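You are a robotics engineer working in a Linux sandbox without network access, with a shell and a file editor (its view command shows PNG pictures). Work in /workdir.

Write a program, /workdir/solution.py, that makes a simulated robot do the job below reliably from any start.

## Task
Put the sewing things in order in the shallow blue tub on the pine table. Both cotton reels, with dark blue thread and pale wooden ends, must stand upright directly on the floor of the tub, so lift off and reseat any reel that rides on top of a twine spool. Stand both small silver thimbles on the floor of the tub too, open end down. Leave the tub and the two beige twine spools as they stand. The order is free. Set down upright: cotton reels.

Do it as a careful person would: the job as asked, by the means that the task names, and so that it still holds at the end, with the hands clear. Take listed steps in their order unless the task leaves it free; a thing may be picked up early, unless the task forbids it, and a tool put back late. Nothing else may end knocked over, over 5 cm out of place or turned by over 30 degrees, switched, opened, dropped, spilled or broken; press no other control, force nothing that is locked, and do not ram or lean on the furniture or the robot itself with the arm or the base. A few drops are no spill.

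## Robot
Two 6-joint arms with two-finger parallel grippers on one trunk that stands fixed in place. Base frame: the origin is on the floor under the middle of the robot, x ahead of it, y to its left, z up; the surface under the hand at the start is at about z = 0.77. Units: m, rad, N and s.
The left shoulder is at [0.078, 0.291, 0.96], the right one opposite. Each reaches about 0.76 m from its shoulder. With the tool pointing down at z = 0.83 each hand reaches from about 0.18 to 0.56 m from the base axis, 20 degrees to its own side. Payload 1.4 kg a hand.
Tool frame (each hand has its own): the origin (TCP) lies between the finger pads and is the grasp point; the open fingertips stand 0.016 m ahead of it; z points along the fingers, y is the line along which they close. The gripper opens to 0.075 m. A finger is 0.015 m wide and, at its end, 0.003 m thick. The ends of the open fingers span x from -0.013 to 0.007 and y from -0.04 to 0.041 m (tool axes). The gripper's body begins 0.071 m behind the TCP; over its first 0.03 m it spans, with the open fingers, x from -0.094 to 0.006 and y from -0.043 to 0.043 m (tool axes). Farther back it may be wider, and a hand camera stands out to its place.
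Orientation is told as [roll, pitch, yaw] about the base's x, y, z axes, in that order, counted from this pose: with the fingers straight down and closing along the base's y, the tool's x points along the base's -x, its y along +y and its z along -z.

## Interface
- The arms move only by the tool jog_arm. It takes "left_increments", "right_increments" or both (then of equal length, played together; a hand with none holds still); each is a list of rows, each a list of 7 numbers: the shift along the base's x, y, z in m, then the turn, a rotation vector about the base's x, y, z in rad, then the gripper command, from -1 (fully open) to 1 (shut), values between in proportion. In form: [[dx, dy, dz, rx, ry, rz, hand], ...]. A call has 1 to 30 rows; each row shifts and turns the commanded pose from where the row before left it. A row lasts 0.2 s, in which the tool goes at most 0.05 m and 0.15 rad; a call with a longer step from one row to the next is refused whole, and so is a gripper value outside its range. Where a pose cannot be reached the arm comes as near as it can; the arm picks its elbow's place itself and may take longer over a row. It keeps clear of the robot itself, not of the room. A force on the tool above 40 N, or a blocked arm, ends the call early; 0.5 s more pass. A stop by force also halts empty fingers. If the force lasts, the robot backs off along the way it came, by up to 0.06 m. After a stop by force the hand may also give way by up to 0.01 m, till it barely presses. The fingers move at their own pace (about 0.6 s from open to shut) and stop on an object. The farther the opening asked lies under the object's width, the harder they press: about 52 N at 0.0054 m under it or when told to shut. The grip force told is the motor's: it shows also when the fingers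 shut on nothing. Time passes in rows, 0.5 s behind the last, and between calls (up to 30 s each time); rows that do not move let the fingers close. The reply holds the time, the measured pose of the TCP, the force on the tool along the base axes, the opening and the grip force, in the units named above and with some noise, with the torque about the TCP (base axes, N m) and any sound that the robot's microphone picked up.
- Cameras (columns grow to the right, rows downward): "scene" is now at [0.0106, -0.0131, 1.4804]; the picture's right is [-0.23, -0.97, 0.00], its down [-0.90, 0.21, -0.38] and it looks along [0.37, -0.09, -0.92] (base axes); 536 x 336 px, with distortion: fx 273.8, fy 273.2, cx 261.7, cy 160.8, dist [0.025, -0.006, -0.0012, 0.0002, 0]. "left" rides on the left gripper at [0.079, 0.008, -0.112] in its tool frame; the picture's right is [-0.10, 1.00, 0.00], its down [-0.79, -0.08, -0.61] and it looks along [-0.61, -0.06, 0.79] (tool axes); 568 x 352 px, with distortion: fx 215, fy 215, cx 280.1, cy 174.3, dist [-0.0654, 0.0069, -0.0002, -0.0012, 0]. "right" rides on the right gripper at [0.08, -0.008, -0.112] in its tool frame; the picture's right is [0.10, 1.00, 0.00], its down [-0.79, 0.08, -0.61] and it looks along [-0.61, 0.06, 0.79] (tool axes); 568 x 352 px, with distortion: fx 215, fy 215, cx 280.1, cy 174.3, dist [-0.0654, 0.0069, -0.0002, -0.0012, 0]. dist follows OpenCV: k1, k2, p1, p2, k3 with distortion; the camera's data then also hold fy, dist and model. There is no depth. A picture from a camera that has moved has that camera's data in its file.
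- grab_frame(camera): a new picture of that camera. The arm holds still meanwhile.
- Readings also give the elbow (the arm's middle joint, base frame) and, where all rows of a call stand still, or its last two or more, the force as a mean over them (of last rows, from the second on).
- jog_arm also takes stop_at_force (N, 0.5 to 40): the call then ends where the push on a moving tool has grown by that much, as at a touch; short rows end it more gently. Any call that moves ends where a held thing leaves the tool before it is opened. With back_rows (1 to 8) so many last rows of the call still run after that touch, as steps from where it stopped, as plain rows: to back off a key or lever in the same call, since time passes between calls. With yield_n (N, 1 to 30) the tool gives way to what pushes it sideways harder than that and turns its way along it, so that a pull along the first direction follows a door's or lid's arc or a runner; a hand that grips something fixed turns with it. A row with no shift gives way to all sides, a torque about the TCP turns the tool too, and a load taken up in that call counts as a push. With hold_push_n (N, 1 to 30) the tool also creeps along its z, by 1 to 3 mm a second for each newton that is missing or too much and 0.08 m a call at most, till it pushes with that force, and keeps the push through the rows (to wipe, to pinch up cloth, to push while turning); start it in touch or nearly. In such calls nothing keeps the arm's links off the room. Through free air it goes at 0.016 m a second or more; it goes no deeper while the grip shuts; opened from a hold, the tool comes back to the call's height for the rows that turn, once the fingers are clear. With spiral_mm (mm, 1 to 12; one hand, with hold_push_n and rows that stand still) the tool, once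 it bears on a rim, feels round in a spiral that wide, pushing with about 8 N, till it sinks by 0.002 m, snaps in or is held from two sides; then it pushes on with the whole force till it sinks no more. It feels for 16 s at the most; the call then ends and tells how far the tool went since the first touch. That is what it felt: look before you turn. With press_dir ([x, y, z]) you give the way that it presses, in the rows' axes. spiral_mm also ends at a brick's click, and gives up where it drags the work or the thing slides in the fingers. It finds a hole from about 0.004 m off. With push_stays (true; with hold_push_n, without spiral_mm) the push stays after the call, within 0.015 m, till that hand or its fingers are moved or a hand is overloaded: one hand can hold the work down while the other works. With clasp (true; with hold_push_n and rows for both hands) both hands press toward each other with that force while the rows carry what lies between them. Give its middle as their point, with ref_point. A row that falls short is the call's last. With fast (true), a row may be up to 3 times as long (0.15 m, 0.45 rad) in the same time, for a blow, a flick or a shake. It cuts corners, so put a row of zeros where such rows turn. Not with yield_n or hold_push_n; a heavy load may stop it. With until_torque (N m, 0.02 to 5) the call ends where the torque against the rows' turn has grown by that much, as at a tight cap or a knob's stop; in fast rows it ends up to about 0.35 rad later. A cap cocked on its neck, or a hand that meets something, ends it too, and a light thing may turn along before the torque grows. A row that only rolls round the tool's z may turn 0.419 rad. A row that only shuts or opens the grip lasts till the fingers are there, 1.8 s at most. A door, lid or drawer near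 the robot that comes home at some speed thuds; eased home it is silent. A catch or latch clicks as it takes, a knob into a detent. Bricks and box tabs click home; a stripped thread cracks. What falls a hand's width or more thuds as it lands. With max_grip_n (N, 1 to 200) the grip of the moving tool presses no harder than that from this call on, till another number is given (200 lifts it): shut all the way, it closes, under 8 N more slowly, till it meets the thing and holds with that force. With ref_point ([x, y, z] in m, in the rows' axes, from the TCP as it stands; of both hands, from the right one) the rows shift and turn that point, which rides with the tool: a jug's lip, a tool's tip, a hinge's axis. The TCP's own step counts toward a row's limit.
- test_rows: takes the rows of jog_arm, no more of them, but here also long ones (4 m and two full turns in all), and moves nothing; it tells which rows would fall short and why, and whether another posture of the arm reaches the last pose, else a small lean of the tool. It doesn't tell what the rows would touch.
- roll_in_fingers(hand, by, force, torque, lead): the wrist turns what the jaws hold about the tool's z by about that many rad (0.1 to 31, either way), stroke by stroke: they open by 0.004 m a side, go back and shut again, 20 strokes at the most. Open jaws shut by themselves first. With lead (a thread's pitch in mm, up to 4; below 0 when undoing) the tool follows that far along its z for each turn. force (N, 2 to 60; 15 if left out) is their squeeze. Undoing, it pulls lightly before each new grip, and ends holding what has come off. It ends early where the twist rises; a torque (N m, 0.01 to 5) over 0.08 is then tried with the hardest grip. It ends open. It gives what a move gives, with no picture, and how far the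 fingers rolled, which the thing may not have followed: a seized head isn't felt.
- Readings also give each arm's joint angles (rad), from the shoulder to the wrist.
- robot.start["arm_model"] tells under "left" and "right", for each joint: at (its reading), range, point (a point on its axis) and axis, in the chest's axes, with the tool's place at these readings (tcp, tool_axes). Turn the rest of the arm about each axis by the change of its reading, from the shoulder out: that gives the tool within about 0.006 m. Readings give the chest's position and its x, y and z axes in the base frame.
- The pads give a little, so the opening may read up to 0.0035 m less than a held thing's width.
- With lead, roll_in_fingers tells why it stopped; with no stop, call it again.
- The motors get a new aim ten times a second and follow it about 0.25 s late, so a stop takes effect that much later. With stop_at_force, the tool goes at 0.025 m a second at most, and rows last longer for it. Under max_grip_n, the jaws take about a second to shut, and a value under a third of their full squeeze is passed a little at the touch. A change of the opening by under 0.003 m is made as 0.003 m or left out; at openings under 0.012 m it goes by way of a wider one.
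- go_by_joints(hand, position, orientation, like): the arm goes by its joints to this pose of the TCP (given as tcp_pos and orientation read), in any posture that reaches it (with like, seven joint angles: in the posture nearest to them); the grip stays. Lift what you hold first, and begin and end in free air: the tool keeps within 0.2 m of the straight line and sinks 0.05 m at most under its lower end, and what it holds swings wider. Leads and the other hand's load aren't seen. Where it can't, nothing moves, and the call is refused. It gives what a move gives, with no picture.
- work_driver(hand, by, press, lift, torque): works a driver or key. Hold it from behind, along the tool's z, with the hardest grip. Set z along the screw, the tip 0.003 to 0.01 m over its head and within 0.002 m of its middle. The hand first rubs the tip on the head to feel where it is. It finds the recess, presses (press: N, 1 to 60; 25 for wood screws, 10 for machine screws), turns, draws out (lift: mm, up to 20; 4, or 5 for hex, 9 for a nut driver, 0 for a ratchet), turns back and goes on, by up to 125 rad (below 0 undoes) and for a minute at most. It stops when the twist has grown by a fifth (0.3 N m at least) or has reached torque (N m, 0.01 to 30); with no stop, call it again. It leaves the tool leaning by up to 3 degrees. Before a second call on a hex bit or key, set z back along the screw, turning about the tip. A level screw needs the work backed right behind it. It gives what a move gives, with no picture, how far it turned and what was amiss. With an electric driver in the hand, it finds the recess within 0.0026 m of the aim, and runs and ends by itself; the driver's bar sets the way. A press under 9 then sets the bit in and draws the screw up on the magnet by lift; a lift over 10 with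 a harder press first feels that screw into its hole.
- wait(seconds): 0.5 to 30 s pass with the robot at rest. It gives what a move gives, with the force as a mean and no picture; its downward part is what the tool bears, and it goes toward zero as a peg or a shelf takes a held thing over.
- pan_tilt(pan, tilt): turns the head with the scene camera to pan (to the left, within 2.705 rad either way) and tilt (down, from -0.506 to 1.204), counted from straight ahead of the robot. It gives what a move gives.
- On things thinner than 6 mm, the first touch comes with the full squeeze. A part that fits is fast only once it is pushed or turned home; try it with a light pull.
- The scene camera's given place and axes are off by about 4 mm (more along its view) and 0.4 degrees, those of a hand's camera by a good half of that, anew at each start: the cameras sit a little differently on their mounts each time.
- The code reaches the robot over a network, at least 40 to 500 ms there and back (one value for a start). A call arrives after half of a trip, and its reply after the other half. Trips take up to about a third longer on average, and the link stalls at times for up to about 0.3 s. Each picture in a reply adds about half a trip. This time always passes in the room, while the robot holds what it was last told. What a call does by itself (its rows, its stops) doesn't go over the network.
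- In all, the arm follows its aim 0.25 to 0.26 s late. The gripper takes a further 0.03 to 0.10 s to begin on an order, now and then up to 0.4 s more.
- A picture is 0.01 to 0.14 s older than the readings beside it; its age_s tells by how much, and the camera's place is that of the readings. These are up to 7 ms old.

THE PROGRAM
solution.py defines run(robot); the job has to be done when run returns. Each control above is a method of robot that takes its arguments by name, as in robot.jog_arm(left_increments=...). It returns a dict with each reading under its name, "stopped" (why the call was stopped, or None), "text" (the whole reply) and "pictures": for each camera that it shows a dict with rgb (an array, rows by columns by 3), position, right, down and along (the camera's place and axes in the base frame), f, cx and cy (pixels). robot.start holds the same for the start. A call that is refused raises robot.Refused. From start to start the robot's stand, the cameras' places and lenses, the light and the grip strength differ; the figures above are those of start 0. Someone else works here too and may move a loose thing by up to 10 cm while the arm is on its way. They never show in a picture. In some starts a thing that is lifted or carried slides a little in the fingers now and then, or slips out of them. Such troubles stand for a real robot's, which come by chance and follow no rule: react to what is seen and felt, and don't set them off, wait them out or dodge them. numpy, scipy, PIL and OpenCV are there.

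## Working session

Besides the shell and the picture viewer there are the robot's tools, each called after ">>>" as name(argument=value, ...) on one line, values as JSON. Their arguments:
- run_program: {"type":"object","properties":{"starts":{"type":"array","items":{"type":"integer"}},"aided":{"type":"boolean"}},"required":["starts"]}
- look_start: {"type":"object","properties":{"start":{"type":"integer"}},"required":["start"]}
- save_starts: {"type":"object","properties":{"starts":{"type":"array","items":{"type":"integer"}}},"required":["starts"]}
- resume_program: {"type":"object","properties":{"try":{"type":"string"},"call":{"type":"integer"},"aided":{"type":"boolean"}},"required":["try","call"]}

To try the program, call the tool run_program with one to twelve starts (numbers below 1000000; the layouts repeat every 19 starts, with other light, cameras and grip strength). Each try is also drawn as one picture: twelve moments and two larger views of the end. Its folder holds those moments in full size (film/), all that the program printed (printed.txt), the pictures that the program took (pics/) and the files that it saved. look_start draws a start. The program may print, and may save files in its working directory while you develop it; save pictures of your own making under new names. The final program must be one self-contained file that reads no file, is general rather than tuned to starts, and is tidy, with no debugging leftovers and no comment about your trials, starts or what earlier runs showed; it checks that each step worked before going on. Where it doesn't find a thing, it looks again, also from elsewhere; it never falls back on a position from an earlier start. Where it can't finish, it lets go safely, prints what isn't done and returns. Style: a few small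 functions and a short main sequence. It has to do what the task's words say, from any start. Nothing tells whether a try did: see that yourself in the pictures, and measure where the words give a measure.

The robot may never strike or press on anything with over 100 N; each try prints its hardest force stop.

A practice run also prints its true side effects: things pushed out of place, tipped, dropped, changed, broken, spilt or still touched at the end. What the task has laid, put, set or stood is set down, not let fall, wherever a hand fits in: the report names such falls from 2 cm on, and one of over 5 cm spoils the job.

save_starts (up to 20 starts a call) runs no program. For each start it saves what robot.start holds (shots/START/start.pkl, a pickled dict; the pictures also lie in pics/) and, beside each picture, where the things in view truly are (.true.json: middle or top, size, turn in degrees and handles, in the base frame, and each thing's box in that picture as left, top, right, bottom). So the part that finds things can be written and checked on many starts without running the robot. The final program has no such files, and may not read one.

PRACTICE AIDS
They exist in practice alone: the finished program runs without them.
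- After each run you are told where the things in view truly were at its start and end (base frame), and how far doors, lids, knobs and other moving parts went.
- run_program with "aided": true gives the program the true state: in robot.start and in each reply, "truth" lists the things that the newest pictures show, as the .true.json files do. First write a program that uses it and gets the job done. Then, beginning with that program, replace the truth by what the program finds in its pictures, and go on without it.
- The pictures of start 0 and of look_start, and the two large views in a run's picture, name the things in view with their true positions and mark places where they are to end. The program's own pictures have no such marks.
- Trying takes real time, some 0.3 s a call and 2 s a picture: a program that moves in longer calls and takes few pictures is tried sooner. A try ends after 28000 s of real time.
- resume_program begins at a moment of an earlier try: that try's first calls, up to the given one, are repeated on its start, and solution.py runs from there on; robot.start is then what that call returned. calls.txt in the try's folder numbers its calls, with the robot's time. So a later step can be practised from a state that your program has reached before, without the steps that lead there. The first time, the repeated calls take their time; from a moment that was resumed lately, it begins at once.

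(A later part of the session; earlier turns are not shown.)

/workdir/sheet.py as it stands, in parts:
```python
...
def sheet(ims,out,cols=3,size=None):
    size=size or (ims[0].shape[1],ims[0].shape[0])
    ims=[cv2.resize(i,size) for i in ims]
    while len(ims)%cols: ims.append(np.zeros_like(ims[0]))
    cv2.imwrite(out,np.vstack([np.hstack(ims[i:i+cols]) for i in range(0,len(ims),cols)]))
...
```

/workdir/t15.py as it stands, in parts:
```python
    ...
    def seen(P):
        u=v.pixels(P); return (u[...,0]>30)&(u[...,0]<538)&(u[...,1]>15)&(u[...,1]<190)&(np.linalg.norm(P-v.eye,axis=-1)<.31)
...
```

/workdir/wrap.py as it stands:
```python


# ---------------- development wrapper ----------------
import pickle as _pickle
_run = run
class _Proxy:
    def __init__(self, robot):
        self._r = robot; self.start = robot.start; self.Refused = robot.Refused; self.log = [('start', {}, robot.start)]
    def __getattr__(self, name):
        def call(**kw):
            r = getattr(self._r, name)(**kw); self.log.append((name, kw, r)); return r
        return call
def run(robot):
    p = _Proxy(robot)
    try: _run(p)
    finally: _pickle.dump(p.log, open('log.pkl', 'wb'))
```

```bash
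cd /workdir; ls; wc -l prog.py wrap.py; sed -n 1,330p prog.py
```

```text
aided.py
crops.py
dump.py
geo.py
gt.py
gt0.pkl
gt1.pkl
gt2.pkl
gt3.pkl
gts.pkl
kin.py
mkset.py
pics
prog.py
rows.pkl
runs
set1.pkl
sheet.py
shots
solution.py
start0
t1.py
t10.py
t11.py
t12.py
t13.py
t14.py
t15.py
t16.py
t17.py
t2.py
t3.py
t4.py
t5.py
t6.py
t7.py
t8.py
t9.py
view
vis.py
wrap.py
  734 prog.py
   16 wrap.py
  750 total
"""Stand both cotton reels and both thimbles upright on the floor of the blue tub.

Every round looks afresh, moves one thing and so also checks the round before. The head camera
finds the tub and rough spots on the table. The hand cameras find the exact poses, and the tub's
outline in their pictures tells where the hand truly is.
"""
from collections import namedtuple

import cv2
import numpy as np
from scipy.ndimage import maximum_filter
from scipy.optimize import least_squares
from scipy.spatial.transform import Rotation

TABLE, FLOOR, RIM, SPOOL_TOP = .770, .774, .800, .810   # heights, m
CARRY, TRAVEL = .821, .880      # heights of a carried thing's foot and of an empty hand
ROUNDS, OPEN, SQUEEZE = 14, .0755, 15
UP = np.array([0., 0., 1.])
DOWN = np.diag([-1., 1., -1.])  # the tool's axes with the fingers straight down

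# Points in the tool frame; a finger's sections are (z, x of the slanted edge, thickness).
PINCH, LENS = np.array([-.001, 0, .0115]), np.array([.08, 0, -.112])
FINGER = np.array([[.015, -.005, .003], [-.013, -.027, .0066], [-.05, -.056, .023], [-.071, -.072, .026]])


class Setback(Exception):
    """A step did not work; the next round looks again."""


# ---------------------------------------------------------------- geometry

def unit(v):
    return v / (np.linalg.norm(v, axis=-1, keepdims=True) + 1e-12)


def turn(vector):
    return Rotation.from_rotvec(vector).as_matrix()


def grid(*ranges):
    return np.stack(np.meshgrid(*ranges, indexing="ij"), -1).reshape(-1, len(ranges))


def ramp(x, zero, one):
    return np.clip((x - zero) / (one - zero), 0, 1)


def beyond(a, b):
    """Signed distance from a box, given the distances past its faces in two directions."""
    return np.hypot(np.maximum(a, 0), np.maximum(b, 0)) + np.minimum(np.maximum(a, b), 0)


def attitude(heading, lean):
    """Tool axes: closing level, facing along heading, fingertips leaning ahead."""
    return Rotation.from_euler("yz", np.stack(np.broadcast_arrays(-lean, heading), -1)).as_matrix() @ DOWN


class Tub:
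    def __init__(self, pose):
        self.mid, self.rot = np.r_[pose[:2], 0], turn(UP * pose[2])

    def place(self, local):
        return self.mid + local @ self.rot.T

    def outside(self, points):
        """Level distance from the wall, negative within the tub."""
        local = abs((points - self.mid) @ self.rot)
        return beyond(local[..., 0] - .0635, local[..., 1] - .0835)

    def ground(self, points):
        return np.where(self.outside(points) < 0, FLOOR, TABLE)

    def corners(self):
        angle = (np.arange(4)[:, None] + np.linspace(0, 1, 6)).ravel() * np.pi / 2
        quadrant = np.repeat([[1, 1, 1], [-1, 1, 1], [-1, -1, 1], [1, -1, 1]], 6, 0)
        rounding = .0104 * np.c_[np.cos(angle), np.sin(angle), 0 * angle]
        return self.place(np.vstack([quadrant * c + rounding for c in ([.0546, .0746, RIM - .0007], [.0519, .0719, TABLE])]))


# ---------------------------------------------------------------- the things
# Their points are (sideways, toward the camera, along the axis); edges also carry a normal.

def arc(height, radius, half, outward):
    c, s = np.cos(np.radians(np.linspace(20, 160, 6))), np.sin(np.radians(np.linspace(20, 160, 6)))
    return np.c_[radius * c, half * radius * s, np.full(6, height), c, half * s, outward * s]


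def flank(side, low, high):
    height, radius = np.linspace(low, high, 6).T
    return np.c_[side * radius, 0 * radius, height, np.tile([side, 0, 0], (6, 1))]


def ring(heights, radius, degrees):
    return np.array([[radius * np.cos(a), radius * np.sin(a), h] for h in heights for a in np.radians(degrees)])


Kind = namedtuple("Kind", "name radius half taper edges body top")
Thing = namedtuple("Thing", "kind centre axis score")
FRONT, ROUND = (55, 90, 125), np.arange(0, 360, 60)
REEL = Kind("cotton reel", .0145, .016, 0,
            np.vstack([arc(.016, .0142, -1, 1), arc(.014, .0142, 1, -1), arc(-.014, .0112, 1, -1)]
                      + [flank(s, (-.012, .0112), (.001, .0112)) for s in (1, -1)]),
            ring((-.010, -.005), .0112, FRONT), ring([.016], .008, ROUND))
THIMBLE = Kind("thimble", .0085, .011, .12,
               np.vstack([arc(.009, .0068, -1, 1), arc(-.011, .009, 1, -1)]
                         + [flank(s, (-.010, .0089), (.008, .0069)) for s in (1, -1)]),
               ring((-.007, -.002), .0083, FRONT), np.vstack([ring([.010], .004, ROUND), [0, 0, .011]]))
SPOOL = Kind("twine spool", .015, .018, 0,
             np.vstack([arc(.018, .014, -1, 1), arc(-.018, .014, 1, -1)]
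                       + [flank(s, (-.014, .0145), (.014, .0145)) for s in (1, -1)]),
             ring((-.008, .002), .0145, FRONT), ring([.018], .008, ROUND))


def rest_height(kind, axis):
    """Height of a thing's centre over what it rests on."""
    upright = abs(axis[..., 2])
    return kind.half * upright + kind.radius * np.sqrt(np.maximum(1 - upright ** 2, 0)) - kind.half * kind.taper * (upright < .2)


def in_place(thing, tub):
    return thing.axis[2] > .9 and tub.outside(thing.centre) < 0 and thing.centre[2] - thing.kind.half < FLOOR + .005


# ---------------------------------------------------------------- seeing

class View:
    def __init__(self, picture):
        self.rgb = cv2.GaussianBlur(picture["rgb"].astype(np.float32), (0, 0), .7)
        self.lens = np.array([[picture["f"], 0, picture["cx"]], [0, picture.get("fy", picture["f"]), picture["cy"]], [0, 0, 1]])
        self.dist = np.array(picture.get("dist", np.zeros(5)), float)
        self.axes = Rotation.from_matrix(np.array([picture["right"], picture["down"], picture["along"]]).T).as_matrix()
        self.eye = np.array(picture["position"], float)

    def pixels(self, points):
        p = ((points - self.eye) @ self.axes).astype(np.float32)
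        x, y = (np.clip(p[..., i] / np.maximum(p[..., 2], .01), -2, 2) for i in (0, 1))
        k1, k2, p1, p2, k3 = self.dist.astype(np.float32)
        q = x * x + y * y
        bulge = 1 + q * (k1 + q * (k2 + q * k3)) + 2 * (p1 * y + p2 * x)
        flat = np.stack([x * bulge + p2 * q, y * bulge + p1 * q], -1)
        return flat * np.float32(self.lens.diagonal()[:2]) + np.float32(self.lens[:2, 2])

    def flat(self, pixels):
        return cv2.undistortPoints(np.reshape(pixels, (-1, 1, 2)).astype(float), self.lens, self.dist)[:, 0]

    def on_table(self, pixels):
        rays = np.c_[self.flat(pixels), np.ones(len(pixels))] @ self.axes.T
        return self.eye + rays * (TABLE - self.eye[2]) / np.minimum(rays[:, 2:], -1e-3)

    def sample(self, pixels):
        """Colours at a 2-D array of pixels; NaN where the picture shows nothing."""
        return cv2.remap(self.rgb, np.float32(pixels), None, cv2.INTER_LINEAR, borderValue=(np.nan,) * 3)

    def colours(self, points):
        return self.sample(self.pixels(points))

    def hide(self, points):
        cv2.fillConvexPoly(self.rgb, cv2.convexHull(self.pixels(points).round().astype(np.int32)), (np.nan,) * 3)


def warmth(c):
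    return (c[..., 0] - c[..., 2]) / (c[..., 0] + c[..., 2] + 10)


def purple(c):
    return (c[..., 0] + c[..., 2] - 2 * c[..., 1]) / (c.sum(-1) * 2 / 3 + 10)


def contrast(a, b):
    step = np.nan_to_num(np.linalg.norm(a - b, axis=-1) / (np.linalg.norm(a + b, axis=-1) / 2 + 20))
    return step / (step + .3)


def climb(score, x, steps):
    """Search ever finer grids round x; score rates many rows at once."""
    for step in steps:
        tries = x + grid(*[np.arange(-3, 4)] * len(x)) * step
        scores = score(tries)
        x = tries[scores.argmax()]
    return x, scores.max()


def tub_edge(view, near, within):
    """Undistorted picture points at which the blue tub borders on the wood."""
    blue = (warmth(view.rgb) < -.04) & (view.rgb[..., 1] > 1.1 * view.rgb[..., 0])
    _, labels, stats, middles = cv2.connectedComponentsWithStats(cv2.morphologyEx(np.uint8(blue), cv2.MORPH_OPEN, np.ones((3, 3))))
    area = stats[:, 4] * (np.linalg.norm((view.on_table(middles) - near)[:, :2], axis=1) < within)
    area[0] = 0
    if area.max() < 150:
        return np.zeros((0, 2))
    hull = cv2.convexHull(np.argwhere((area > .08 * area.max())[labels])[:, ::-1].astype(np.int32))[:, 0]
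    edge = np.array([np.r_[a + unit(d) * s, unit(d)[::-1] * [1, -1]]
                     for a, d in zip(hull, np.roll(hull, -1, 0) - hull) for s in np.arange(0, np.linalg.norm(d), 2.)])
    across = np.arange(-6, 14.01, .5)
    colours = view.sample(edge[:, None, :2] + edge[:, None, 2:] * across[:, None])
    rise = np.nan_to_num(np.gradient(colours[..., 0] - colours[..., 2], axis=1)).clip(0)
    i, k = np.arange(len(edge)), 6 + rise[:, 6:-10].argmax(1)
    weight = rise ** 2 * (abs(across - across[k][:, None]) <= 2) + 1e-9
    good = (warmth(colours[i, k + 6]) > .2) & (warmth(colours[i, k + 10]) > .2) & (warmth(colours[i, k - 6]) < 0)
    points = edge[:, :2] + edge[:, 2:] * ((weight * across).sum(1) / weight.sum(1))[:, None]
    return view.flat(points)[good]


def fit_outline(view, edge, corners, start, sigma):
    """Fit x, kept near start, so that corners(x) in camera axes outline the edge; None if they don't."""
    def misses(x):
        seen = corners(x)
        flat = seen[:, :2] / np.maximum(seen[:, 2:], .01)
        hull = flat[cv2.convexHull(np.float32(flat), returnPoints=False)[:, 0]]
        normals = unit((np.roll(hull, -1, 0) - hull)[:, ::-1] * [1, -1])
        return (edge @ normals.T - (hull * normals).sum(1)).max(1) * view.lens[0, 0]

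    if len(edge) < 30:
        return None
    x = start
    for scale in (8, 3, 1, .5):
        weight = 1 / np.hypot(1, misses(x) / scale) / max(scale, 1)
        x = least_squares(lambda y: np.r_[weight * misses(y), (y - start) / sigma], x, x_scale=sigma).x
    return x if np.mean(abs(misses(x)) < 1.5) > .6 else None


def locate_tub(view):
    edge = tub_edge(view, np.array([.47, 0, 0]), .3)
    if len(edge) >= 30:
        rays = np.c_[edge, np.ones(len(edge))] @ view.axes.T
        middle, sides, angle = cv2.minAreaRect(np.float32(view.eye + rays * (RIM - view.eye[2]) / rays[:, 2:])[:, :2].copy())
        start = np.r_[middle, np.radians(angle + 90 * (sides[0] > sides[1]))]
        pose = fit_outline(view, edge, lambda x: (Tub(x).corners() - view.eye) @ view.axes, start, np.array([.05, .05, .3]))
        if pose is not None:
            return Tub(pose)
    return None


def table_spots(view, tub):
    """Small patches on the table that are less warm than the wood round them, clearest first."""
    xs, ys = np.arange(.17, .76, .002), np.arange(-.38, .38, .002)
    points = grid(xs, ys, [TABLE + .015]).reshape(len(xs), len(ys), 3)
    warm = np.nan_to_num(warmth(view.colours(points)))
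    wood = np.where(tub.outside(points) < .03, np.median(warm), warm)
    wood = cv2.medianBlur(np.uint8(wood.clip(0) * 255), 31) / 255
    depth = cv2.GaussianBlur((wood - warm) * (tub.outside(points) > .016), (0, 0), 1.5)
    peaks = (depth == maximum_filter(depth, 13)) & (depth > .07) & (wood > .3)
    peaks &= (abs(points[..., 0] - .46) < .25) & (abs(points[..., 1]) < .33)
    return list(points[peaks][np.argsort(-depth[peaks])][:6])


def probe(view, kind, centres, axes, blur):
    sight = view.eye - centres
    axes = np.broadcast_to(axes, sight.shape)
    side = unit(np.cross(axes, sight))
    near, facing = np.cross(side, axes), np.sign((axes * sight).sum(-1, keepdims=True))
    frame = np.stack([side, near * facing, axes] if kind.taper else [side, near, axes * facing], 1)
    reach = max(blur, 1.2 * np.linalg.norm(sight[0]) / view.lens[0, 0])
    point, normal = (centres[:, None] + kind.edges[:, :3] @ frame), kind.edges[:, 3:] @ frame * reach
    along = np.cross(normal, unit(sight)[:, None])
    return [view.colours(p) for p in (point - normal, point + normal, point - along, point + along,
                                      centres[:, None] + kind.body @ frame, centres[:, None] + kind.top @ frame)]


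def match(view, kind, centres, axes, blur=0):
    """How well the picture shows the outline and the colours of a thing in each of these poses."""
    inner, outer, before, after, body, top = probe(view, kind, centres, axes, blur)
    outline = (contrast(inner, outer) - contrast(before, after)).clip(0).mean(-1)
    around = np.median(np.nan_to_num(outer), 1)
    if kind is REEL:
        tests = [ramp(warmth(top).min(-1), 0, .15), ramp(warmth(top).mean(-1) - warmth(body).max(-1), .05, .2),
                 ramp(purple(body.mean(1)), -.06, -.01)]
    elif kind is SPOOL:
        tests = [ramp(warmth(top).min(-1), 0, .15), ramp(warmth(body).min(-1), -.05, .05),
                 ramp(warmth(body).mean(-1) - warmth(around), .05, .2)]
    else:
        white = top.min(-1).mean(-1)
        tests = [ramp(white / (around.min(-1) + 5), 1.1, 1.5), ramp(white / (body.min(-1).mean(-1) + 5), 1.1, 1.5),
                 ramp(abs(warmth(top.mean(1))), .3, .22), ramp(abs(warmth(body.mean(1)) - warmth(around)), .35, .2)]
    return np.nan_to_num(outline * np.prod(tests, 0))


def refine(view, thing, steps=(.0007, .0002)):
    """Shift a thing on its support, and turn it if it lies, to where it matches best."""
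    lying = abs(thing.axis[2]) < .5

    def poses(x):
        return thing.centre + x[:, :3].dot(np.diag([1, 1, 0])[:x.shape[1]]), turn(np.outer(x[:, -1] * 100 * lying, UP)) @ thing.axis

    x, score = climb(lambda x: match(view, thing.kind, *poses(x)), np.zeros(2 + lying), steps)
    return Thing(thing.kind, *(p[0] for p in poses(x[None])), score)


def rest_poses():
    """Every way in which a thing can rest: its kind, its axis and how far it is raised."""
    yield from [(SPOOL, UP, 0), (REEL, UP, 0), (REEL, UP, SPOOL_TOP - FLOOR), (THIMBLE, UP, 0), (THIMBLE, -UP, 0)]
    for kind, count in ((REEL, 9), (THIMBLE, 18)):
        for angle in np.radians(20 * np.arange(count)):
            yield kind, unit(np.array([np.cos(angle), np.sin(angle), -kind.taper])), 0


def find(view, tub, middle, reach):
    """The things that the view shows within reach of a point."""
    offsets = np.arange(-reach, reach, .0025)
    places = middle * [1, 1, 0] + grid(offsets, offsets, [0])
    outside, found = tub.outside(places), []
    for kind, axis, raised in rest_poses():
        centres = places + np.outer(tub.ground(places) + raised + rest_height(kind, axis), UP)
        at_rim = view.eye + (centres - view.eye) * (view.eye[2] - RIM) / (view.eye[2] - centres[:, 2:])
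        possible = (abs(outside) > kind.radius - .001) & ((outside < 0) | (tub.outside(at_rim) > 0) & (kind is not SPOOL) & (not raised))
        if not possible.any():
            continue
        scores = np.zeros(len(places))
        scores[possible] = match(view, kind, centres[possible], axis, .002)
        peaks = (scores == maximum_filter(scores.reshape(len(offsets), -1), 7).ravel()) & (scores > .1)
        found += [refine(view, Thing(kind, c, axis, 0)) for c in centres[peaks]]
    return distinct([t for t in found if t.score > .18], lambda t: unit(t.centre - view.eye) * np.linalg.norm(middle - view.eye))


def distinct(things, place=lambda thing: thing.centre):
    """Of things that claim the same place, keep the best match."""
    kept = []
    for thing in sorted(things, key=lambda t: -t.score):
        if all(np.linalg.norm(place(thing) - place(k)) > .6 * (thing.kind.radius + k.kind.radius) for k in kept):
            kept.append(thing)
    return kept


def mount_error(view, pos, rot, gap):
    """How far the camera sits from its given place (tool axes), told by the open fingertips."""
    edges = np.vstack([np.linspace([.007, .0028, .013, 0, 1, 0], [.007, .006, -.013, 0, 1, 0], 6),
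                       np.linspace([-.005, 0, .015, 0, -1, 0], [-.025, 0, -.011, 0, -1, 0], 4),
                       [[.007, .001, .015, 0, 0, 1.5]] * 2, [.003, 0, .015, 0, -1, 0]]) + [0, gap / 2 + .0006, 0, 0, 0, 0]
    points, normals = np.hsplit(np.vstack([edges, edges * [1, -1, 1, 1, -1, 1]]), 2)
    shift = np.zeros(3)
```

```bash
cd /workdir; sed -n 330,900p prog.py
```

```text
    shift = np.zeros(3)
    for step, reach in ((.002, .0015), (.0007, .0008), (.0002, .0007)):
        shift, _ = climb(lambda x: contrast(*[view.colours(pos + (points + s * normals - x[:, None]) @ rot.T)
                                              for s in (-reach, reach)]).mean(-1), shift, [step])
    return shift


# ---------------------------------------------------------------- moving

def finger_sections(gap, side, sections=FINGER):
    return np.array([[(x, side * (gap / 2 + y), z) for x in np.linspace(far, .007, 3) for y in (0, thick)] for z, far, thick in sections])


class Arm:
    """One arm. pos and rot are its true pose: the reading plus the error that its camera last saw."""

    def __init__(self, robot, side):
        self.robot, self.side, self.sign = robot, side, 1 if side == "left" else -1
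        self.shoulder = np.array([.06, .3 * self.sign, .96])
        self.headings = -self.sign * np.radians(np.arange(-55, 116, 10))
        self.error, self.mounts = np.zeros(6), []
        self.opening, self.parked, self.other = OPEN, False, None
        self.read(robot.start)
        self.aim = self.reading

    def read(self, reply):
        self.reading = np.array(reply[self.side + "_tcp_pos"]), Rotation.from_euler("xyz", reply[self.side + "_orientation"]).as_matrix() @ DOWN
        self.gap = reply[self.side + "_finger_gap"]

    @property
    def pos(self):
        return self.reading[0] + self.error[:3]

    @property
    def rot(self):
        return turn(self.error[3:]) @ self.reading[1]

    def as_read(self, pos, rot):
        return pos - self.error[:3], turn(-self.error[3:]) @ rot

    def bearing(self, point):
        return np.arctan2(point[..., 1] - self.shoulder[1], point[..., 0] - self.shoulder[0])

    def joints(self, pos, rot):
        """Rise of the upper arm, bend of the elbow, pitch and roll of the wrist."""
        pos, rot = self.as_read(pos, rot)
        x, y, z = np.moveaxis(rot, -1, 0)
        wrist = pos - .166 * z - .044 * x - self.shoulder
        out = unit(wrist * [1, 1, 0])
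        pitch = np.arctan2(-z[..., 2], (z * out).sum(-1))
        ahead, above = (wrist * out).sum(-1) - .02 - .074 * np.cos(pitch), wrist[..., 2] + .074 * np.sin(pitch)
        rise, bend = np.arctan2(above, ahead), 2 * np.arccos(np.minimum(np.hypot(ahead, above) / .516, 1))
        across = np.cross(UP, out)
        return rise + bend / 2, bend, pitch + rise - bend / 2 - .24, np.arctan2((x * across).sum(-1), (y * across).sum(-1))

    def reaches(self, pos, rot, spare=0):
        """Whether the poses lie well within the joints' ranges; a nearly straight arm lurches."""
        _, bend, pitch, roll = self.joints(pos, rot)
        return (bend > .65 + spare) & (bend < 2.6) & (pitch < 1.42 - spare / 3) & (abs(roll) < 1.9)

    def jog(self, path, rest=1, **options):
        grip, rows = 1 - 2 * self.opening / OPEN, []
        for pos, rot in path:
            rows.append(np.r_[pos - self.aim[0], Rotation.from_matrix(rot @ self.aim[1].T).as_rotvec(), grip].tolist())
            self.aim = pos, rot
        rows += [[0] * 6 + [grip]] * rest
        for i in range(0, len(rows), 30):
            reply = self.robot.jog_arm(**{self.side + "_increments": rows[i:i + 30]}, **options)
            self.read(reply)
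            if reply["stopped"] or "out of reach" in reply["text"]:
                self.aim = self.reading
                raise Setback(f"the {self.side} arm stopped short")

    def glide(self, goal, lead, lag, step):
        """Ease from the measured pose to the goal, with the command ahead by lead and lag."""
        pos, rot = self.reading
        shift, twist = goal[0] - pos, Rotation.from_matrix(goal[1] @ rot.T).as_rotvec()
        count = int(max(1, np.linalg.norm(shift) / step, np.linalg.norm(twist) / .085) + 1)
        shares = (1 - np.cos(np.linspace(0, np.pi, count + 1)[1:])) / 2
        self.parked = False
        self.jog([(pos + s * shift + lead, lag @ turn(s * twist) @ rot) for s in shares])

    def go(self, pos, rot, step=.028):
        """Move with an allowance for the shoulder's friction, which opposes its way of turning."""
        rising = self.joints(pos, rot)[0] > self.joints(self.pos, self.rot)[0]
        self.glide(self.as_read(pos, rot), UP * (.008 if rising else -.004), np.eye(3), step)

    def steer(self, pos, rot, step=.005):
        """Go on in the same direction, keeping the lead that the command has now."""
        self.glide(self.as_read(pos, rot), self.aim[0] - self.reading[0], self.aim[1] @ self.reading[1].T, step)

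    def set_opening(self, opening):
        self.opening = opening
        self.jog([], rest=3, max_grip_n=SQUEEZE)

    def rise(self):
        if self.pos[2] < TRAVEL - .012:
            self.go(np.r_[self.pos[:2], TRAVEL], self.rot, step=.012)

    def travel(self, pos, rot, opening=OPEN):
        self.other.park()
        self.rise()
        self.opening = opening
        self.go(pos, rot)

    def park(self):
        if not self.parked:
            self.rise()
            self.opening = OPEN
            self.go(np.array([.28, .36 * self.sign, .98]), DOWN)
            self.parked = True

    def look(self, tub):
        """Take a picture and correct the hand's pose by the tub in it; view.fits tells if that worked."""
        view = View(self.robot.grab_frame(camera=self.side)["pictures"][self.side])
        pos, rot = self.reading
        first = not self.mounts
        if self.gap > .07:
            self.mounts.append(mount_error(view, pos, rot, self.gap))
        view.eye = view.eye + rot @ np.median(self.mounts, 0)
        for side in (1, -1):
            sections = pos + finger_sections(self.gap, side) @ rot.T
            for pair in zip(sections, sections[1:]):
                view.hide(np.vstack(pair))
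        eye, axes = view.eye, view.axes

        def camera(error):
            return pos + error[:3] + turn(error[3:]) @ (eye - pos), turn(error[3:]) @ axes

        view.eye, view.axes = camera(self.error)
        corners, sigma = tub.corners(), np.repeat([.008, .08] if first else [.003, .01], 3)
        error = fit_outline(view, tub_edge(view, tub.mid, .2), lambda e: (corners - camera(e)[0]) @ camera(e)[1], self.error, sigma)
        view.fits = error is not None and (abs(error - self.error) < 6 * sigma).all()
        if view.fits:
            self.error = error
            view.eye, view.axes = camera(error)
        return view

    def look_at(self, point, tub, distance):
        """Hold the camera so that it shows the point ahead of the fingers, as steeply as the arm can."""
        ahead = LENS + distance * np.array([-.33, 0, .94])
        for lean, swing in grid(np.radians(np.arange(15, 41, 5)), np.radians([0, 40, -40, 80, -80])):
            rot = attitude(np.clip(self.bearing(point) + swing, self.headings.min(), self.headings.max()), lean)
            pos = np.r_[point[:2], TABLE + .015] - rot @ ahead
            pos[2] = max(pos[2], TRAVEL)
            if self.reaches(pos, rot, 0 if self.mounts else .3) and clearance(pos + HOUSING @ rot.T, tub, []) > 0:
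                self.travel(pos, rot)
                return self.look(tub)
        return None


# ---------------------------------------------------------------- planning

HOUSING = np.vstack([grid(np.linspace(-.094, .006, 5), np.linspace(-.043, .043, 5), [-.069]),
                     LENS + grid(*[np.linspace(-.024, .024, 3)] * 3)])
LEANS = np.radians(np.arange(-35, 46, 5))
Grip = namedtuple("Grip", "merit arm thing rot")
Goal = namedtuple("Goal", "merit spot rot")


def hand_points(gap):
    sections = np.vstack([np.linspace(FINGER[0], FINGER[1], 4), np.linspace(FINGER[1], FINGER[2], 3)[1:]])
    return np.vstack([finger_sections(gap, side, sections).reshape(-1, 3) for side in (1, -1)] + [HOUSING])


def clearance(points, tub, things):
    """Least distance of each set of points from the tub's wall, the things, the table and the trunk."""
    gaps = [beyond(abs(tub.outside(points)) - .0015, points[..., 2] - RIM), points[..., 2] - TABLE + .008, points[..., 0] - .16]
    for thing in things:
        offset = points - thing.centre
        along = offset @ thing.axis
        across = np.sqrt(np.maximum((offset ** 2).sum(-1) - along ** 2, 0))
        gaps.append(beyond(abs(along) - thing.kind.half, across - thing.kind.radius))
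    return np.min(gaps, 0).min(-1)


def usable(arm, pos, rot):
    return arm.reaches(pos, rot) & arm.reaches(pos * [1, 1, 0] + UP * TRAVEL, rot)


def grip_point(thing, rot):
    """The TCP for pinching a thing with the fingertips just above what it rests on."""
    base = thing.centre[2] - rest_height(thing.kind, thing.axis)
    tips = -(rot @ np.array([[.007, -.005], [0, 0], [.015, .015]]))[..., 2, :].min(-1)
    return (thing.centre - rot @ PINCH) * [1, 1, 0] + np.multiply.outer(base + thing.kind.radius * .55 + tips, UP)


def held(thing, pos, rot):
    """The thing in the frame of the tool that has centred it between its fingers."""
    return thing._replace(centre=(thing.centre - pos) @ rot * [1, 0, 1], axis=unit(thing.axis @ rot * [1, 0, 1]))


def release_point(load, spot, rot):
    return spot + np.multiply.outer(rest_height(load.kind, rot @ load.axis), UP) - rot @ load.centre


def best_goal(arm, load, tub, others, into_tub=True):
    """Where and how to set a held thing down: upright in the tub, else upright or lying on the table."""
    slots = grid(np.linspace(-.042, .042, 7), np.linspace(-.0625, .0625, 11), [FLOOR])
    untidy = np.linalg.norm(slots[:, None] - grid([-.028, .028], [-.05, 0, .05], [FLOOR]), axis=-1).min(1)
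    table = grid(np.arange(.28, .45, .04), np.arange(-.28, .29, .04), [TABLE])
    table = table[tub.outside(table) > (.05 if into_tub else .12)]
    spots = np.vstack([tub.place(slots), table])
    worth = np.r_[.03 - .15 * untidy - (not into_tub), -.03 * abs(np.linalg.norm((table - arm.shoulder)[:, :2], axis=1) - .3)]
    worth += .02 * arm.sign * (spots - tub.mid)[:, 1] * (spots[:, 2] == FLOOR)
    rise = (attitude(0, LEANS) @ load.axis)[:, 2]
    tilt = np.arccos(np.clip(rise if load.kind.taper else abs(rise), -1, 1))
    poise = np.where(tilt < .45, .05 - .03 * tilt, np.where(abs(tilt - np.pi / 2) < .45, -.03 * abs(tilt - np.pi / 2), -1))
    shape = ring([-load.kind.half, load.kind.half], load.kind.radius, np.arange(0, 360, 45)) @ np.array([np.cross([0, 1, 0], load.axis), [0, 1, 0], load.axis])
    points = np.vstack([hand_points(2 * load.kind.radius + .012), load.centre + shape])
    best = Goal(-.5, None, None)
    for k in np.argsort(-poise):
        bonus = poise[k] + worth - (tilt[k] > .45) * (spots[:, 2] == FLOOR)
        i, j = grid(np.flatnonzero(bonus > best.merit), np.arange(len(arm.headings))).T
        rot = attitude(arm.headings, LEANS[k])[j]
        pos = release_point(load, spots[i], rot)
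        ok = usable(arm, pos, rot)
        if ok.any():
            i, j, pos, rot = i[ok], j[ok], pos[ok], rot[ok]
            room = clearance(pos[:, None] + points @ rot.transpose(0, 2, 1), tub, others)
            merit = bonus[i] + np.minimum(room - .012, 0) - (room < .002) - .002 * abs(arm.headings[j] - .6 * arm.bearing(pos))
            if merit.max() > best.merit:
                best = Goal(merit.max(), spots[i[merit.argmax()]], rot[merit.argmax()])
    return best


def best_grip(arms, thing, tub, others, whim):
    """The arm and attitude with most room for the fingers, both here and where the thing is to go."""
    grips, points = [], hand_points(2 * thing.kind.radius + .016)
    sight = np.linspace(PINCH, LENS, 9)[1:4]
    standing = thing.axis[2] > .9
    for arm in arms:
        headings = arm.headings
        if abs(thing.axis[2]) < .5:
            headings = np.arctan2(thing.axis[1], thing.axis[0]) + np.pi * np.array([-1, 0, 1])
            headings = headings[abs(headings - arm.headings.mean()) < np.pi / 2]
        for lean in LEANS[LEANS >= 0] if standing else LEANS:
            rot = attitude(headings, lean)
            pos = grip_point(thing, rot)
            room, view = (clearance(pos[:, None] + p @ rot.transpose(0, 2, 1), tub, others) for p in (points, sight))
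            merit = np.minimum(room - .012, 0) + .3 * np.minimum(view, 0) - .006 * abs(lean - .26) + whim(len(headings))
            merit -= .002 * abs(headings - .6 * arm.bearing(pos)) + ((room < -.006) | ~usable(arm, pos, rot))
            if merit.max() > -.5:
                k = merit.argmax()
                goal = best_goal(arm, held(thing, pos[k], rot[k]), tub, others)
                if goal.spot is not None:
                    grips.append(Grip(merit[k] + goal.merit, arm, thing, rot[k]))
    return max(grips, key=lambda grip: grip.merit, default=None)


# ---------------------------------------------------------------- the steps

def overview(robot, arms):
    """The tub and the spots on the table, from the head camera."""
    for arm in arms:
        arm.park()
    for pan, tilt in ((0, 1.05), (.25, .95), (-.25, 1.15)):
        robot.pan_tilt(pan=pan, tilt=tilt)
        view = View(robot.grab_frame(camera="scene")["pictures"]["scene"])
        tub = locate_tub(view)
        if tub:
            return tub, table_spots(view, tub)
    raise Setback("the tub is not in sight")


def survey(robot, arms):
    """Yield the tub, the things seen so far and the spots not yet visited, after each further look."""
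    tub, spots = overview(robot, arms)
    things = []
    for arm in sorted(arms, key=lambda a: a.sign * spots[0][1] if spots else 0):
        if not arm.mounts:
            arm.look_at(tub.mid, tub, .29)
        view = arm.look_at(tub.mid, tub, .27)
        if not (view and view.fits):
            raise Setback(f"the {arm.side} camera does not show the tub where it should be")
        things = distinct(things + find(view, tub, tub.mid + UP * FLOOR, .12))
    sweep = list(grid([.32, .45, .58], [-.24, -.12, .12, .24, 0], [TABLE]))
    while True:
        spots = [s for s in spots if all(np.linalg.norm((s - t.centre)[:2]) > .025 for t in things)]
        yield tub, things, spots
        if not spots + sweep:
            return
        spot = (spots or sweep).pop(0)
        arm = min(arms, key=lambda a: np.linalg.norm(spot - a.shoulder))
        view = arm.look_at(spot, tub, .23)
        if view:
            things = distinct(things + find(view, tub, spot, .08))


def obstacles(things, spots, but):
    """What the hand must avoid; a raised reel stands on a spool."""
    hidden = [t.centre * [1, 1, 0] + UP * (FLOOR + SPOOL.half) for t in things if t.centre[2] > SPOOL_TOP]
    return [t for t in things if t is not but] + [Thing(SPOOL, c, UP, 0) for c in hidden + spots]


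def pick_up(grip, tub):
    """Home in on the thing, pinch and lift it; return it in the tool's frame."""
    arm, thing, rot = grip.arm, grip.thing, grip.rot
    point = grip_point(thing, rot)
    arm.travel(np.r_[point[:2], max(TRAVEL, point[2] + .05)], rot, 2 * thing.kind.radius + .02)
    arm.go(point + UP * .04, rot, step=.01)
    for heights in ([.024], [.011, 0], []):
        seen = refine(arm.look(tub), thing, (.002, .0007, .0002))
        if seen.score > .5 * thing.score:
            thing, point = seen._replace(score=thing.score), grip_point(seen, rot)
        elif heights:
            raise Setback(f"the {thing.kind.name} is no longer where it was")
        for height in heights:
            arm.steer(point + UP * height, rot)
    if np.linalg.norm(arm.pos - point) > .007:
        raise Setback(f"the fingers did not get round the {thing.kind.name}")
    arm.set_opening(0)
    if not 1.3 < arm.gap / thing.kind.radius < 2.4:
        arm.set_opening(2 * thing.kind.radius + .02)
        raise Setback(f"the fingers missed the {thing.kind.name}")
    return held(thing, arm.pos, arm.rot)


def check_hold(arm, load, view):
    """The load as it now sits in the fingers."""
    if arm.gap < load.kind.radius:
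        raise Setback(f"the {load.kind.name} slipped out")

    def poses(x):
        return load.centre + np.outer(x[:, 0], UP @ arm.rot), turn(np.outer(x[:, 1] * 40, [0, 1, 0])) @ load.axis

    def score(x):
        centres, axes = poses(x)
        return match(view, load.kind, arm.pos + centres @ arm.rot.T, axes @ arm.rot.T) - 300 * (x ** 2).sum(1)

    x, best = climb(score, np.zeros(2), (.003, .001, .0003))
    centres, axes = poses(x[None])
    return load._replace(centre=centres[0], axis=axes[0]) if best > .1 else load


def carry(arm, load, spot, rot):
    """Lift the load just clear of the rim and the spools and bring it over the spot."""
    lowest = arm.pos[2] + (arm.rot @ load.centre)[2] - rest_height(load.kind, arm.rot @ load.axis)
    height = max(CARRY, lowest + .014 * (lowest < SPOOL_TOP + .004)) + .008 * (abs(arm.rot[2] - rot[2]).max() > .3)
    arm.go(arm.pos + UP * (height - lowest), arm.rot, step=.01)
    short = height - (arm.pos[2] + (arm.rot @ load.centre)[2] - rest_height(load.kind, arm.rot @ load.axis))
    if short > .003:
        arm.steer(arm.pos + UP * short, arm.rot)
    if arm.gap < load.kind.radius:
        raise Setback(f"the {load.kind.name} slipped out")
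    arm.go(release_point(load, np.r_[spot[:2], height], rot), rot, step=.016)


def set_down(arm, load, tub, others):
    """Carry the load to the best place, lower it till it stands, and let go."""
    for into_tub in (True, True, False):
        goal = best_goal(arm, load, tub, others, into_tub)
        if goal.spot is None:
            continue
        carry(arm, load, goal.spot, goal.rot)
        arm.go(release_point(load, goal.spot + UP * .036, goal.rot), goal.rot, step=.006)
        view = arm.look(tub)
        load = check_hold(arm, load, view)
        if goal.spot[2] == FLOOR and not view.fits:
            continue
        for height in (.022, .009, .0005):
            point = release_point(load, goal.spot + UP * height, goal.rot)
            arm.steer(point, goal.rot)
            if height > .02:
                load = check_hold(arm, load, arm.look(tub))
        if np.linalg.norm(arm.pos - point) < .007:
            break
    arm.set_opening(2 * load.kind.radius + .011)


def left_to_do(tub, things):
    missing = [(kind, 2 - sum(t.kind is kind and in_place(t, tub) for t in things)) for kind in (REEL, THIMBLE)]
    return [f"{count} {kind.name}(s) not seen upright on the tub's floor" for kind, count in missing if count > 0]


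def one_round(robot, arms, whim):
    """Move one misplaced thing and return None; if none can be moved, return what is left to do."""
    for tub, things, spots in survey(robot, arms):
        misplaced = [t for t in things if t.kind is not SPOOL and not in_place(t, tub)]
        for thing in sorted(misplaced, key=lambda t: (-round(t.centre[2], 2), tub.outside(t.centre))):
            others = obstacles(things, spots, thing)
            grip = best_grip(arms, thing, tub, others, whim)
            if grip:
                set_down(grip.arm, pick_up(grip, tub), tub, others)
                return None
        if not spots and not left_to_do(tub, things):
            break
    return left_to_do(tub, things)


def run(robot):
    arms = left, right = Arm(robot, "left"), Arm(robot, "right")
    left.other, right.other = right, left
    chance, setbacks, undone = np.random.default_rng(0), 0, None
    for _ in range(ROUNDS):
        try:
            undone = one_round(robot, arms, lambda count: chance.normal(0, .0004 * setbacks, count))
        except Setback as setback:
            print("Trying again:", setback)
            setbacks += 1
        if undone is not None:
            break
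    for arm in arms:
        arm.park()
    print("Done." if undone == [] else f"Not done: {undone}")
```

```bash
cd /workdir; cat wrap.py; echo ------; cat t17.py; echo ------; cat mkset.py; echo -----; cat crops.py; echo ----; cat dump.py
```

```text
# ---------------- development wrapper ----------------
import pickle as _pickle
_run = run
class _Proxy:
    def __init__(self, robot):
        self._r = robot; self.start = robot.start; self.Refused = robot.Refused; self.log = [('start', {}, robot.start)]
    def __getattr__(self, name):
        def call(**kw):
            r = getattr(self._r, name)(**kw); self.log.append((name, kw, r)); return r
        return call
def run(robot):
    p = _Proxy(robot)
    try: _run(p)
    finally: _pickle.dump(p.log, open('log.pkl', 'wb'))
------
import pickle,numpy as np,cv2,time
from prog import *
import kin
np.set_printoptions(suppress=True,precision=3,linewidth=200)
S=pickle.load(open('set1.pkl','rb'))
for d in S:
    if d['cam']=='scene':
        v=View(d['pic']); tub=locate_tub(v)
        if not tub: print('NO TUB',d['run'],d['i']); continue
        sp=table_spots(v,tub); T=[np.array(t['centre']) for t in d['truth'] if t['name'] in('thimble','cotton reel') and t['foot_top_z'][0]<.772]
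        off=tub.mid-d['mid']
        e=[min([np.linalg.norm((s-off-t)[:2]) for t in T]+[1]) for s in sp]
        if d['i']<10 or len(sp)!=len(T) or max(e+[0])>.02: print(d['run'],d['i'],off*1000,np.degrees(np.arcsin(tub.rot[1,0])).round(1),len(T),np.array(e),[s[:2] for s,x in zip(sp,e) if x>.02])
class R: start=pickle.load(open('shots/0/start.pkl','rb'))
a=Arm(R,'right')
rng=np.random.default_rng(0)
for k in range(8):
    p=np.array([rng.uniform(.3,.5),rng.uniform(-.2,.05),.82]); rot=attitude(rng.uniform(-.5,1.5),rng.uniform(-.3,.7)); q,e=kin.ik('right',p,rot)
    print(np.array(a.joints(p,rot)),'|',np.array([np.pi/2-q[1],q[2]-.24,q[3],q[5]]),round(e,4))
------
import pickle,numpy as np,cv2,io,contextlib,sys
import aided as A
class Rep:
    def __init__(s,start): s.start=start
    def grab_frame(s,camera): return s.cur
out=[]
for run in ['runs/006_start0']+['runs/007_start%d'%i for i in range(1,12)]:
    L=pickle.load(open(run+'/log.pkl','rb')); rob=Rep(L[0][2]); arms={s:A.Arm(rob,s) for s in('left','right')}
    state=None
    for i,(n,kw,r) in enumerate(L):
        if n=='jog_arm': arms['left' if 'left_increments' in kw else 'right'].read(r)
        if n!='grab_frame': continue
        cam=kw['camera']; tops=[t for t in r['truth'] if 'top' in t]
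        if cam=='scene':
            mid=np.array([*tops[0]['top'][:2],0]); v=A.View(r['pictures'][cam]); a=None
        else:
            rob.cur=r; a=arms[cam]
            with contextlib.redirect_stdout(io.StringIO()): v=a.look(A.TUB+mid)
        out.append(dict(run=run,i=i,cam=cam,pic=r['pictures'][cam],axes=v.axes,eye=v.eye,mid=mid,truth=[t for t in r['truth'] if 'centre' in t and 'chair' not in t['name']],
            gap=a and a.gap,pos=a and a.pos,rot=a and a.rot,raw_pos=a and a.raw_pos,raw_rot=a and a.raw_rot,error=a and a.error.copy()))
pickle.dump(out,open('set1.pkl','wb')); print(len(out))
-----
import pickle,numpy as np,cv2,sys
from sheet import sheet
def proj(d,P):
    p=d['pic'];K=np.array([[p['f'],0,p['cx']],[0,p['fy'],p['cy']],[0,0,1.]])
    C=(np.reshape(P,(-1,3))-d['eye'])@d['axes']
    return cv2.projectPoints(C,np.zeros(3),np.zeros(3),K,np.array(p['dist'],float))[0][:,0],C[:,2]
def crop(d,P,half=.025,size=120,gain=1):
    (u,),(z,)=proj(d,P); h=half*d['pic']['f']/z; s=size/2/h
    if not(5<u[0]<d['pic']['rgb'].shape[1]-5 and 5<u[1]<d['pic']['rgb'].shape[0]-5): return None
    M=np.array([[s,0,size/2-s*u[0]],[0,s,size/2-s*u[1]]])
    return np.clip(cv2.warpAffine(d['pic']['rgb'][:,:,::-1].copy(),M,(size,size),flags=cv2.INTER_CUBIC)*float(gain),0,255).astype(np.uint8)
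if __name__=='__main__':
    S=pickle.load(open('set1.pkl','rb')); rng=np.random.default_rng(0)
    a=[];b=[];c=[];e=[]
    for d in S:
        for t in d['truth']:
            if t['name']=='thimble' and t['foot_top_z'][0]<.776:
                inside=t['foot_top_z'][0]>.772
                if d['cam']!='scene' and d['gap']<.02 and np.linalg.norm(d['pos']-t['centre'])<.03: continue
                im=crop(d,t['centre'])
                if im is not None: ((c,e) if d['cam']=='scene' else (a,b))[inside].append(im)
    pick=lambda l,n:[l[i] for i in np.linspace(0,len(l)-1,n).astype(int)]
    sheet(pick(a,36)+pick(b,48)+pick(c,24)+pick(e,24),'view/a.png',cols=12)
----
import pickle,numpy as np,sys
np.set_printoptions(suppress=True,precision=3,linewidth=200)
L=pickle.load(open(sys.argv[1]+'/log.pkl','rb'))
a,b=(int(sys.argv[2]),int(sys.argv[3])) if len(sys.argv)>2 else (0,9999)
last={}
for i,(n,kw,r) in enumerate(L):
    if not a<=i<=b: continue
    if n=='jog_arm':
        s='left' if 'left_increments' in kw else 'right'
        odd=[l for l in r["text"].split("\n") if not l.startswith(("left_", "right_", "time", "chest", "head","stops so")) and "joints allow" not in l]
        print(i,r['time_s'],s[0],np.array(r[s+'_tcp_pos']),np.array(r[s+'_orientation']),'elb',r[s+'_joint angles'][3],'gap',r[s+'_finger_gap'],r[s+'_finger_force'],odd or '')
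    if n=='grab_frame' and 'truth' in r:
        cur=sorted([(t['name'][:8],tuple(t['centre']),t.get('tilt')) for t in r['truth'] if 'centre' in t and 'chair' not in t['name'] and t['name'] in('cotton reel','thimble','twine spool','tablet tub')])
        new=[c for c in cur if c not in last]
        for c in cur: last[c]=1
        print('   ',i,kw['camera'],new)
```

```bash
cd /workdir; cat sheet.py; cat > t18.py <<'E'
import pickle,numpy as np,cv2
from prog import *
from sheet import sheet
S=pickle.load(open('set1.pkl','rb'))
ims=[];seen=set()
for d in S:
    if d['cam']=='scene' and d['run'] not in seen:
        seen.add(d['run']); ims.append(d['pic']['rgb'][:,:,::-1].copy())
sheet(ims,'view/a.png',cols=3)
E
python t18.py
```

```text
import cv2,numpy as np,sys
def sheet(ims,out,cols=3,size=None):
    size=size or (ims[0].shape[1],ims[0].shape[0])
    ims=[cv2.resize(i,size) for i in ims]
    while len(ims)%cols: ims.append(np.zeros_like(ims[0]))
    cv2.imwrite(out,np.vstack([np.hstack(ims[i:i+cols]) for i in range(0,len(ims),cols)]))
if __name__=='__main__':
    ims=[]
    for f in sys.argv[2:]:
        im=cv2.imread(f); cv2.putText(im,f.split('/')[-1],(4,14),0,0.45,(255,255,255),1); ims.append(im)
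    sheet(ims,sys.argv[1],size=(568,352))
```

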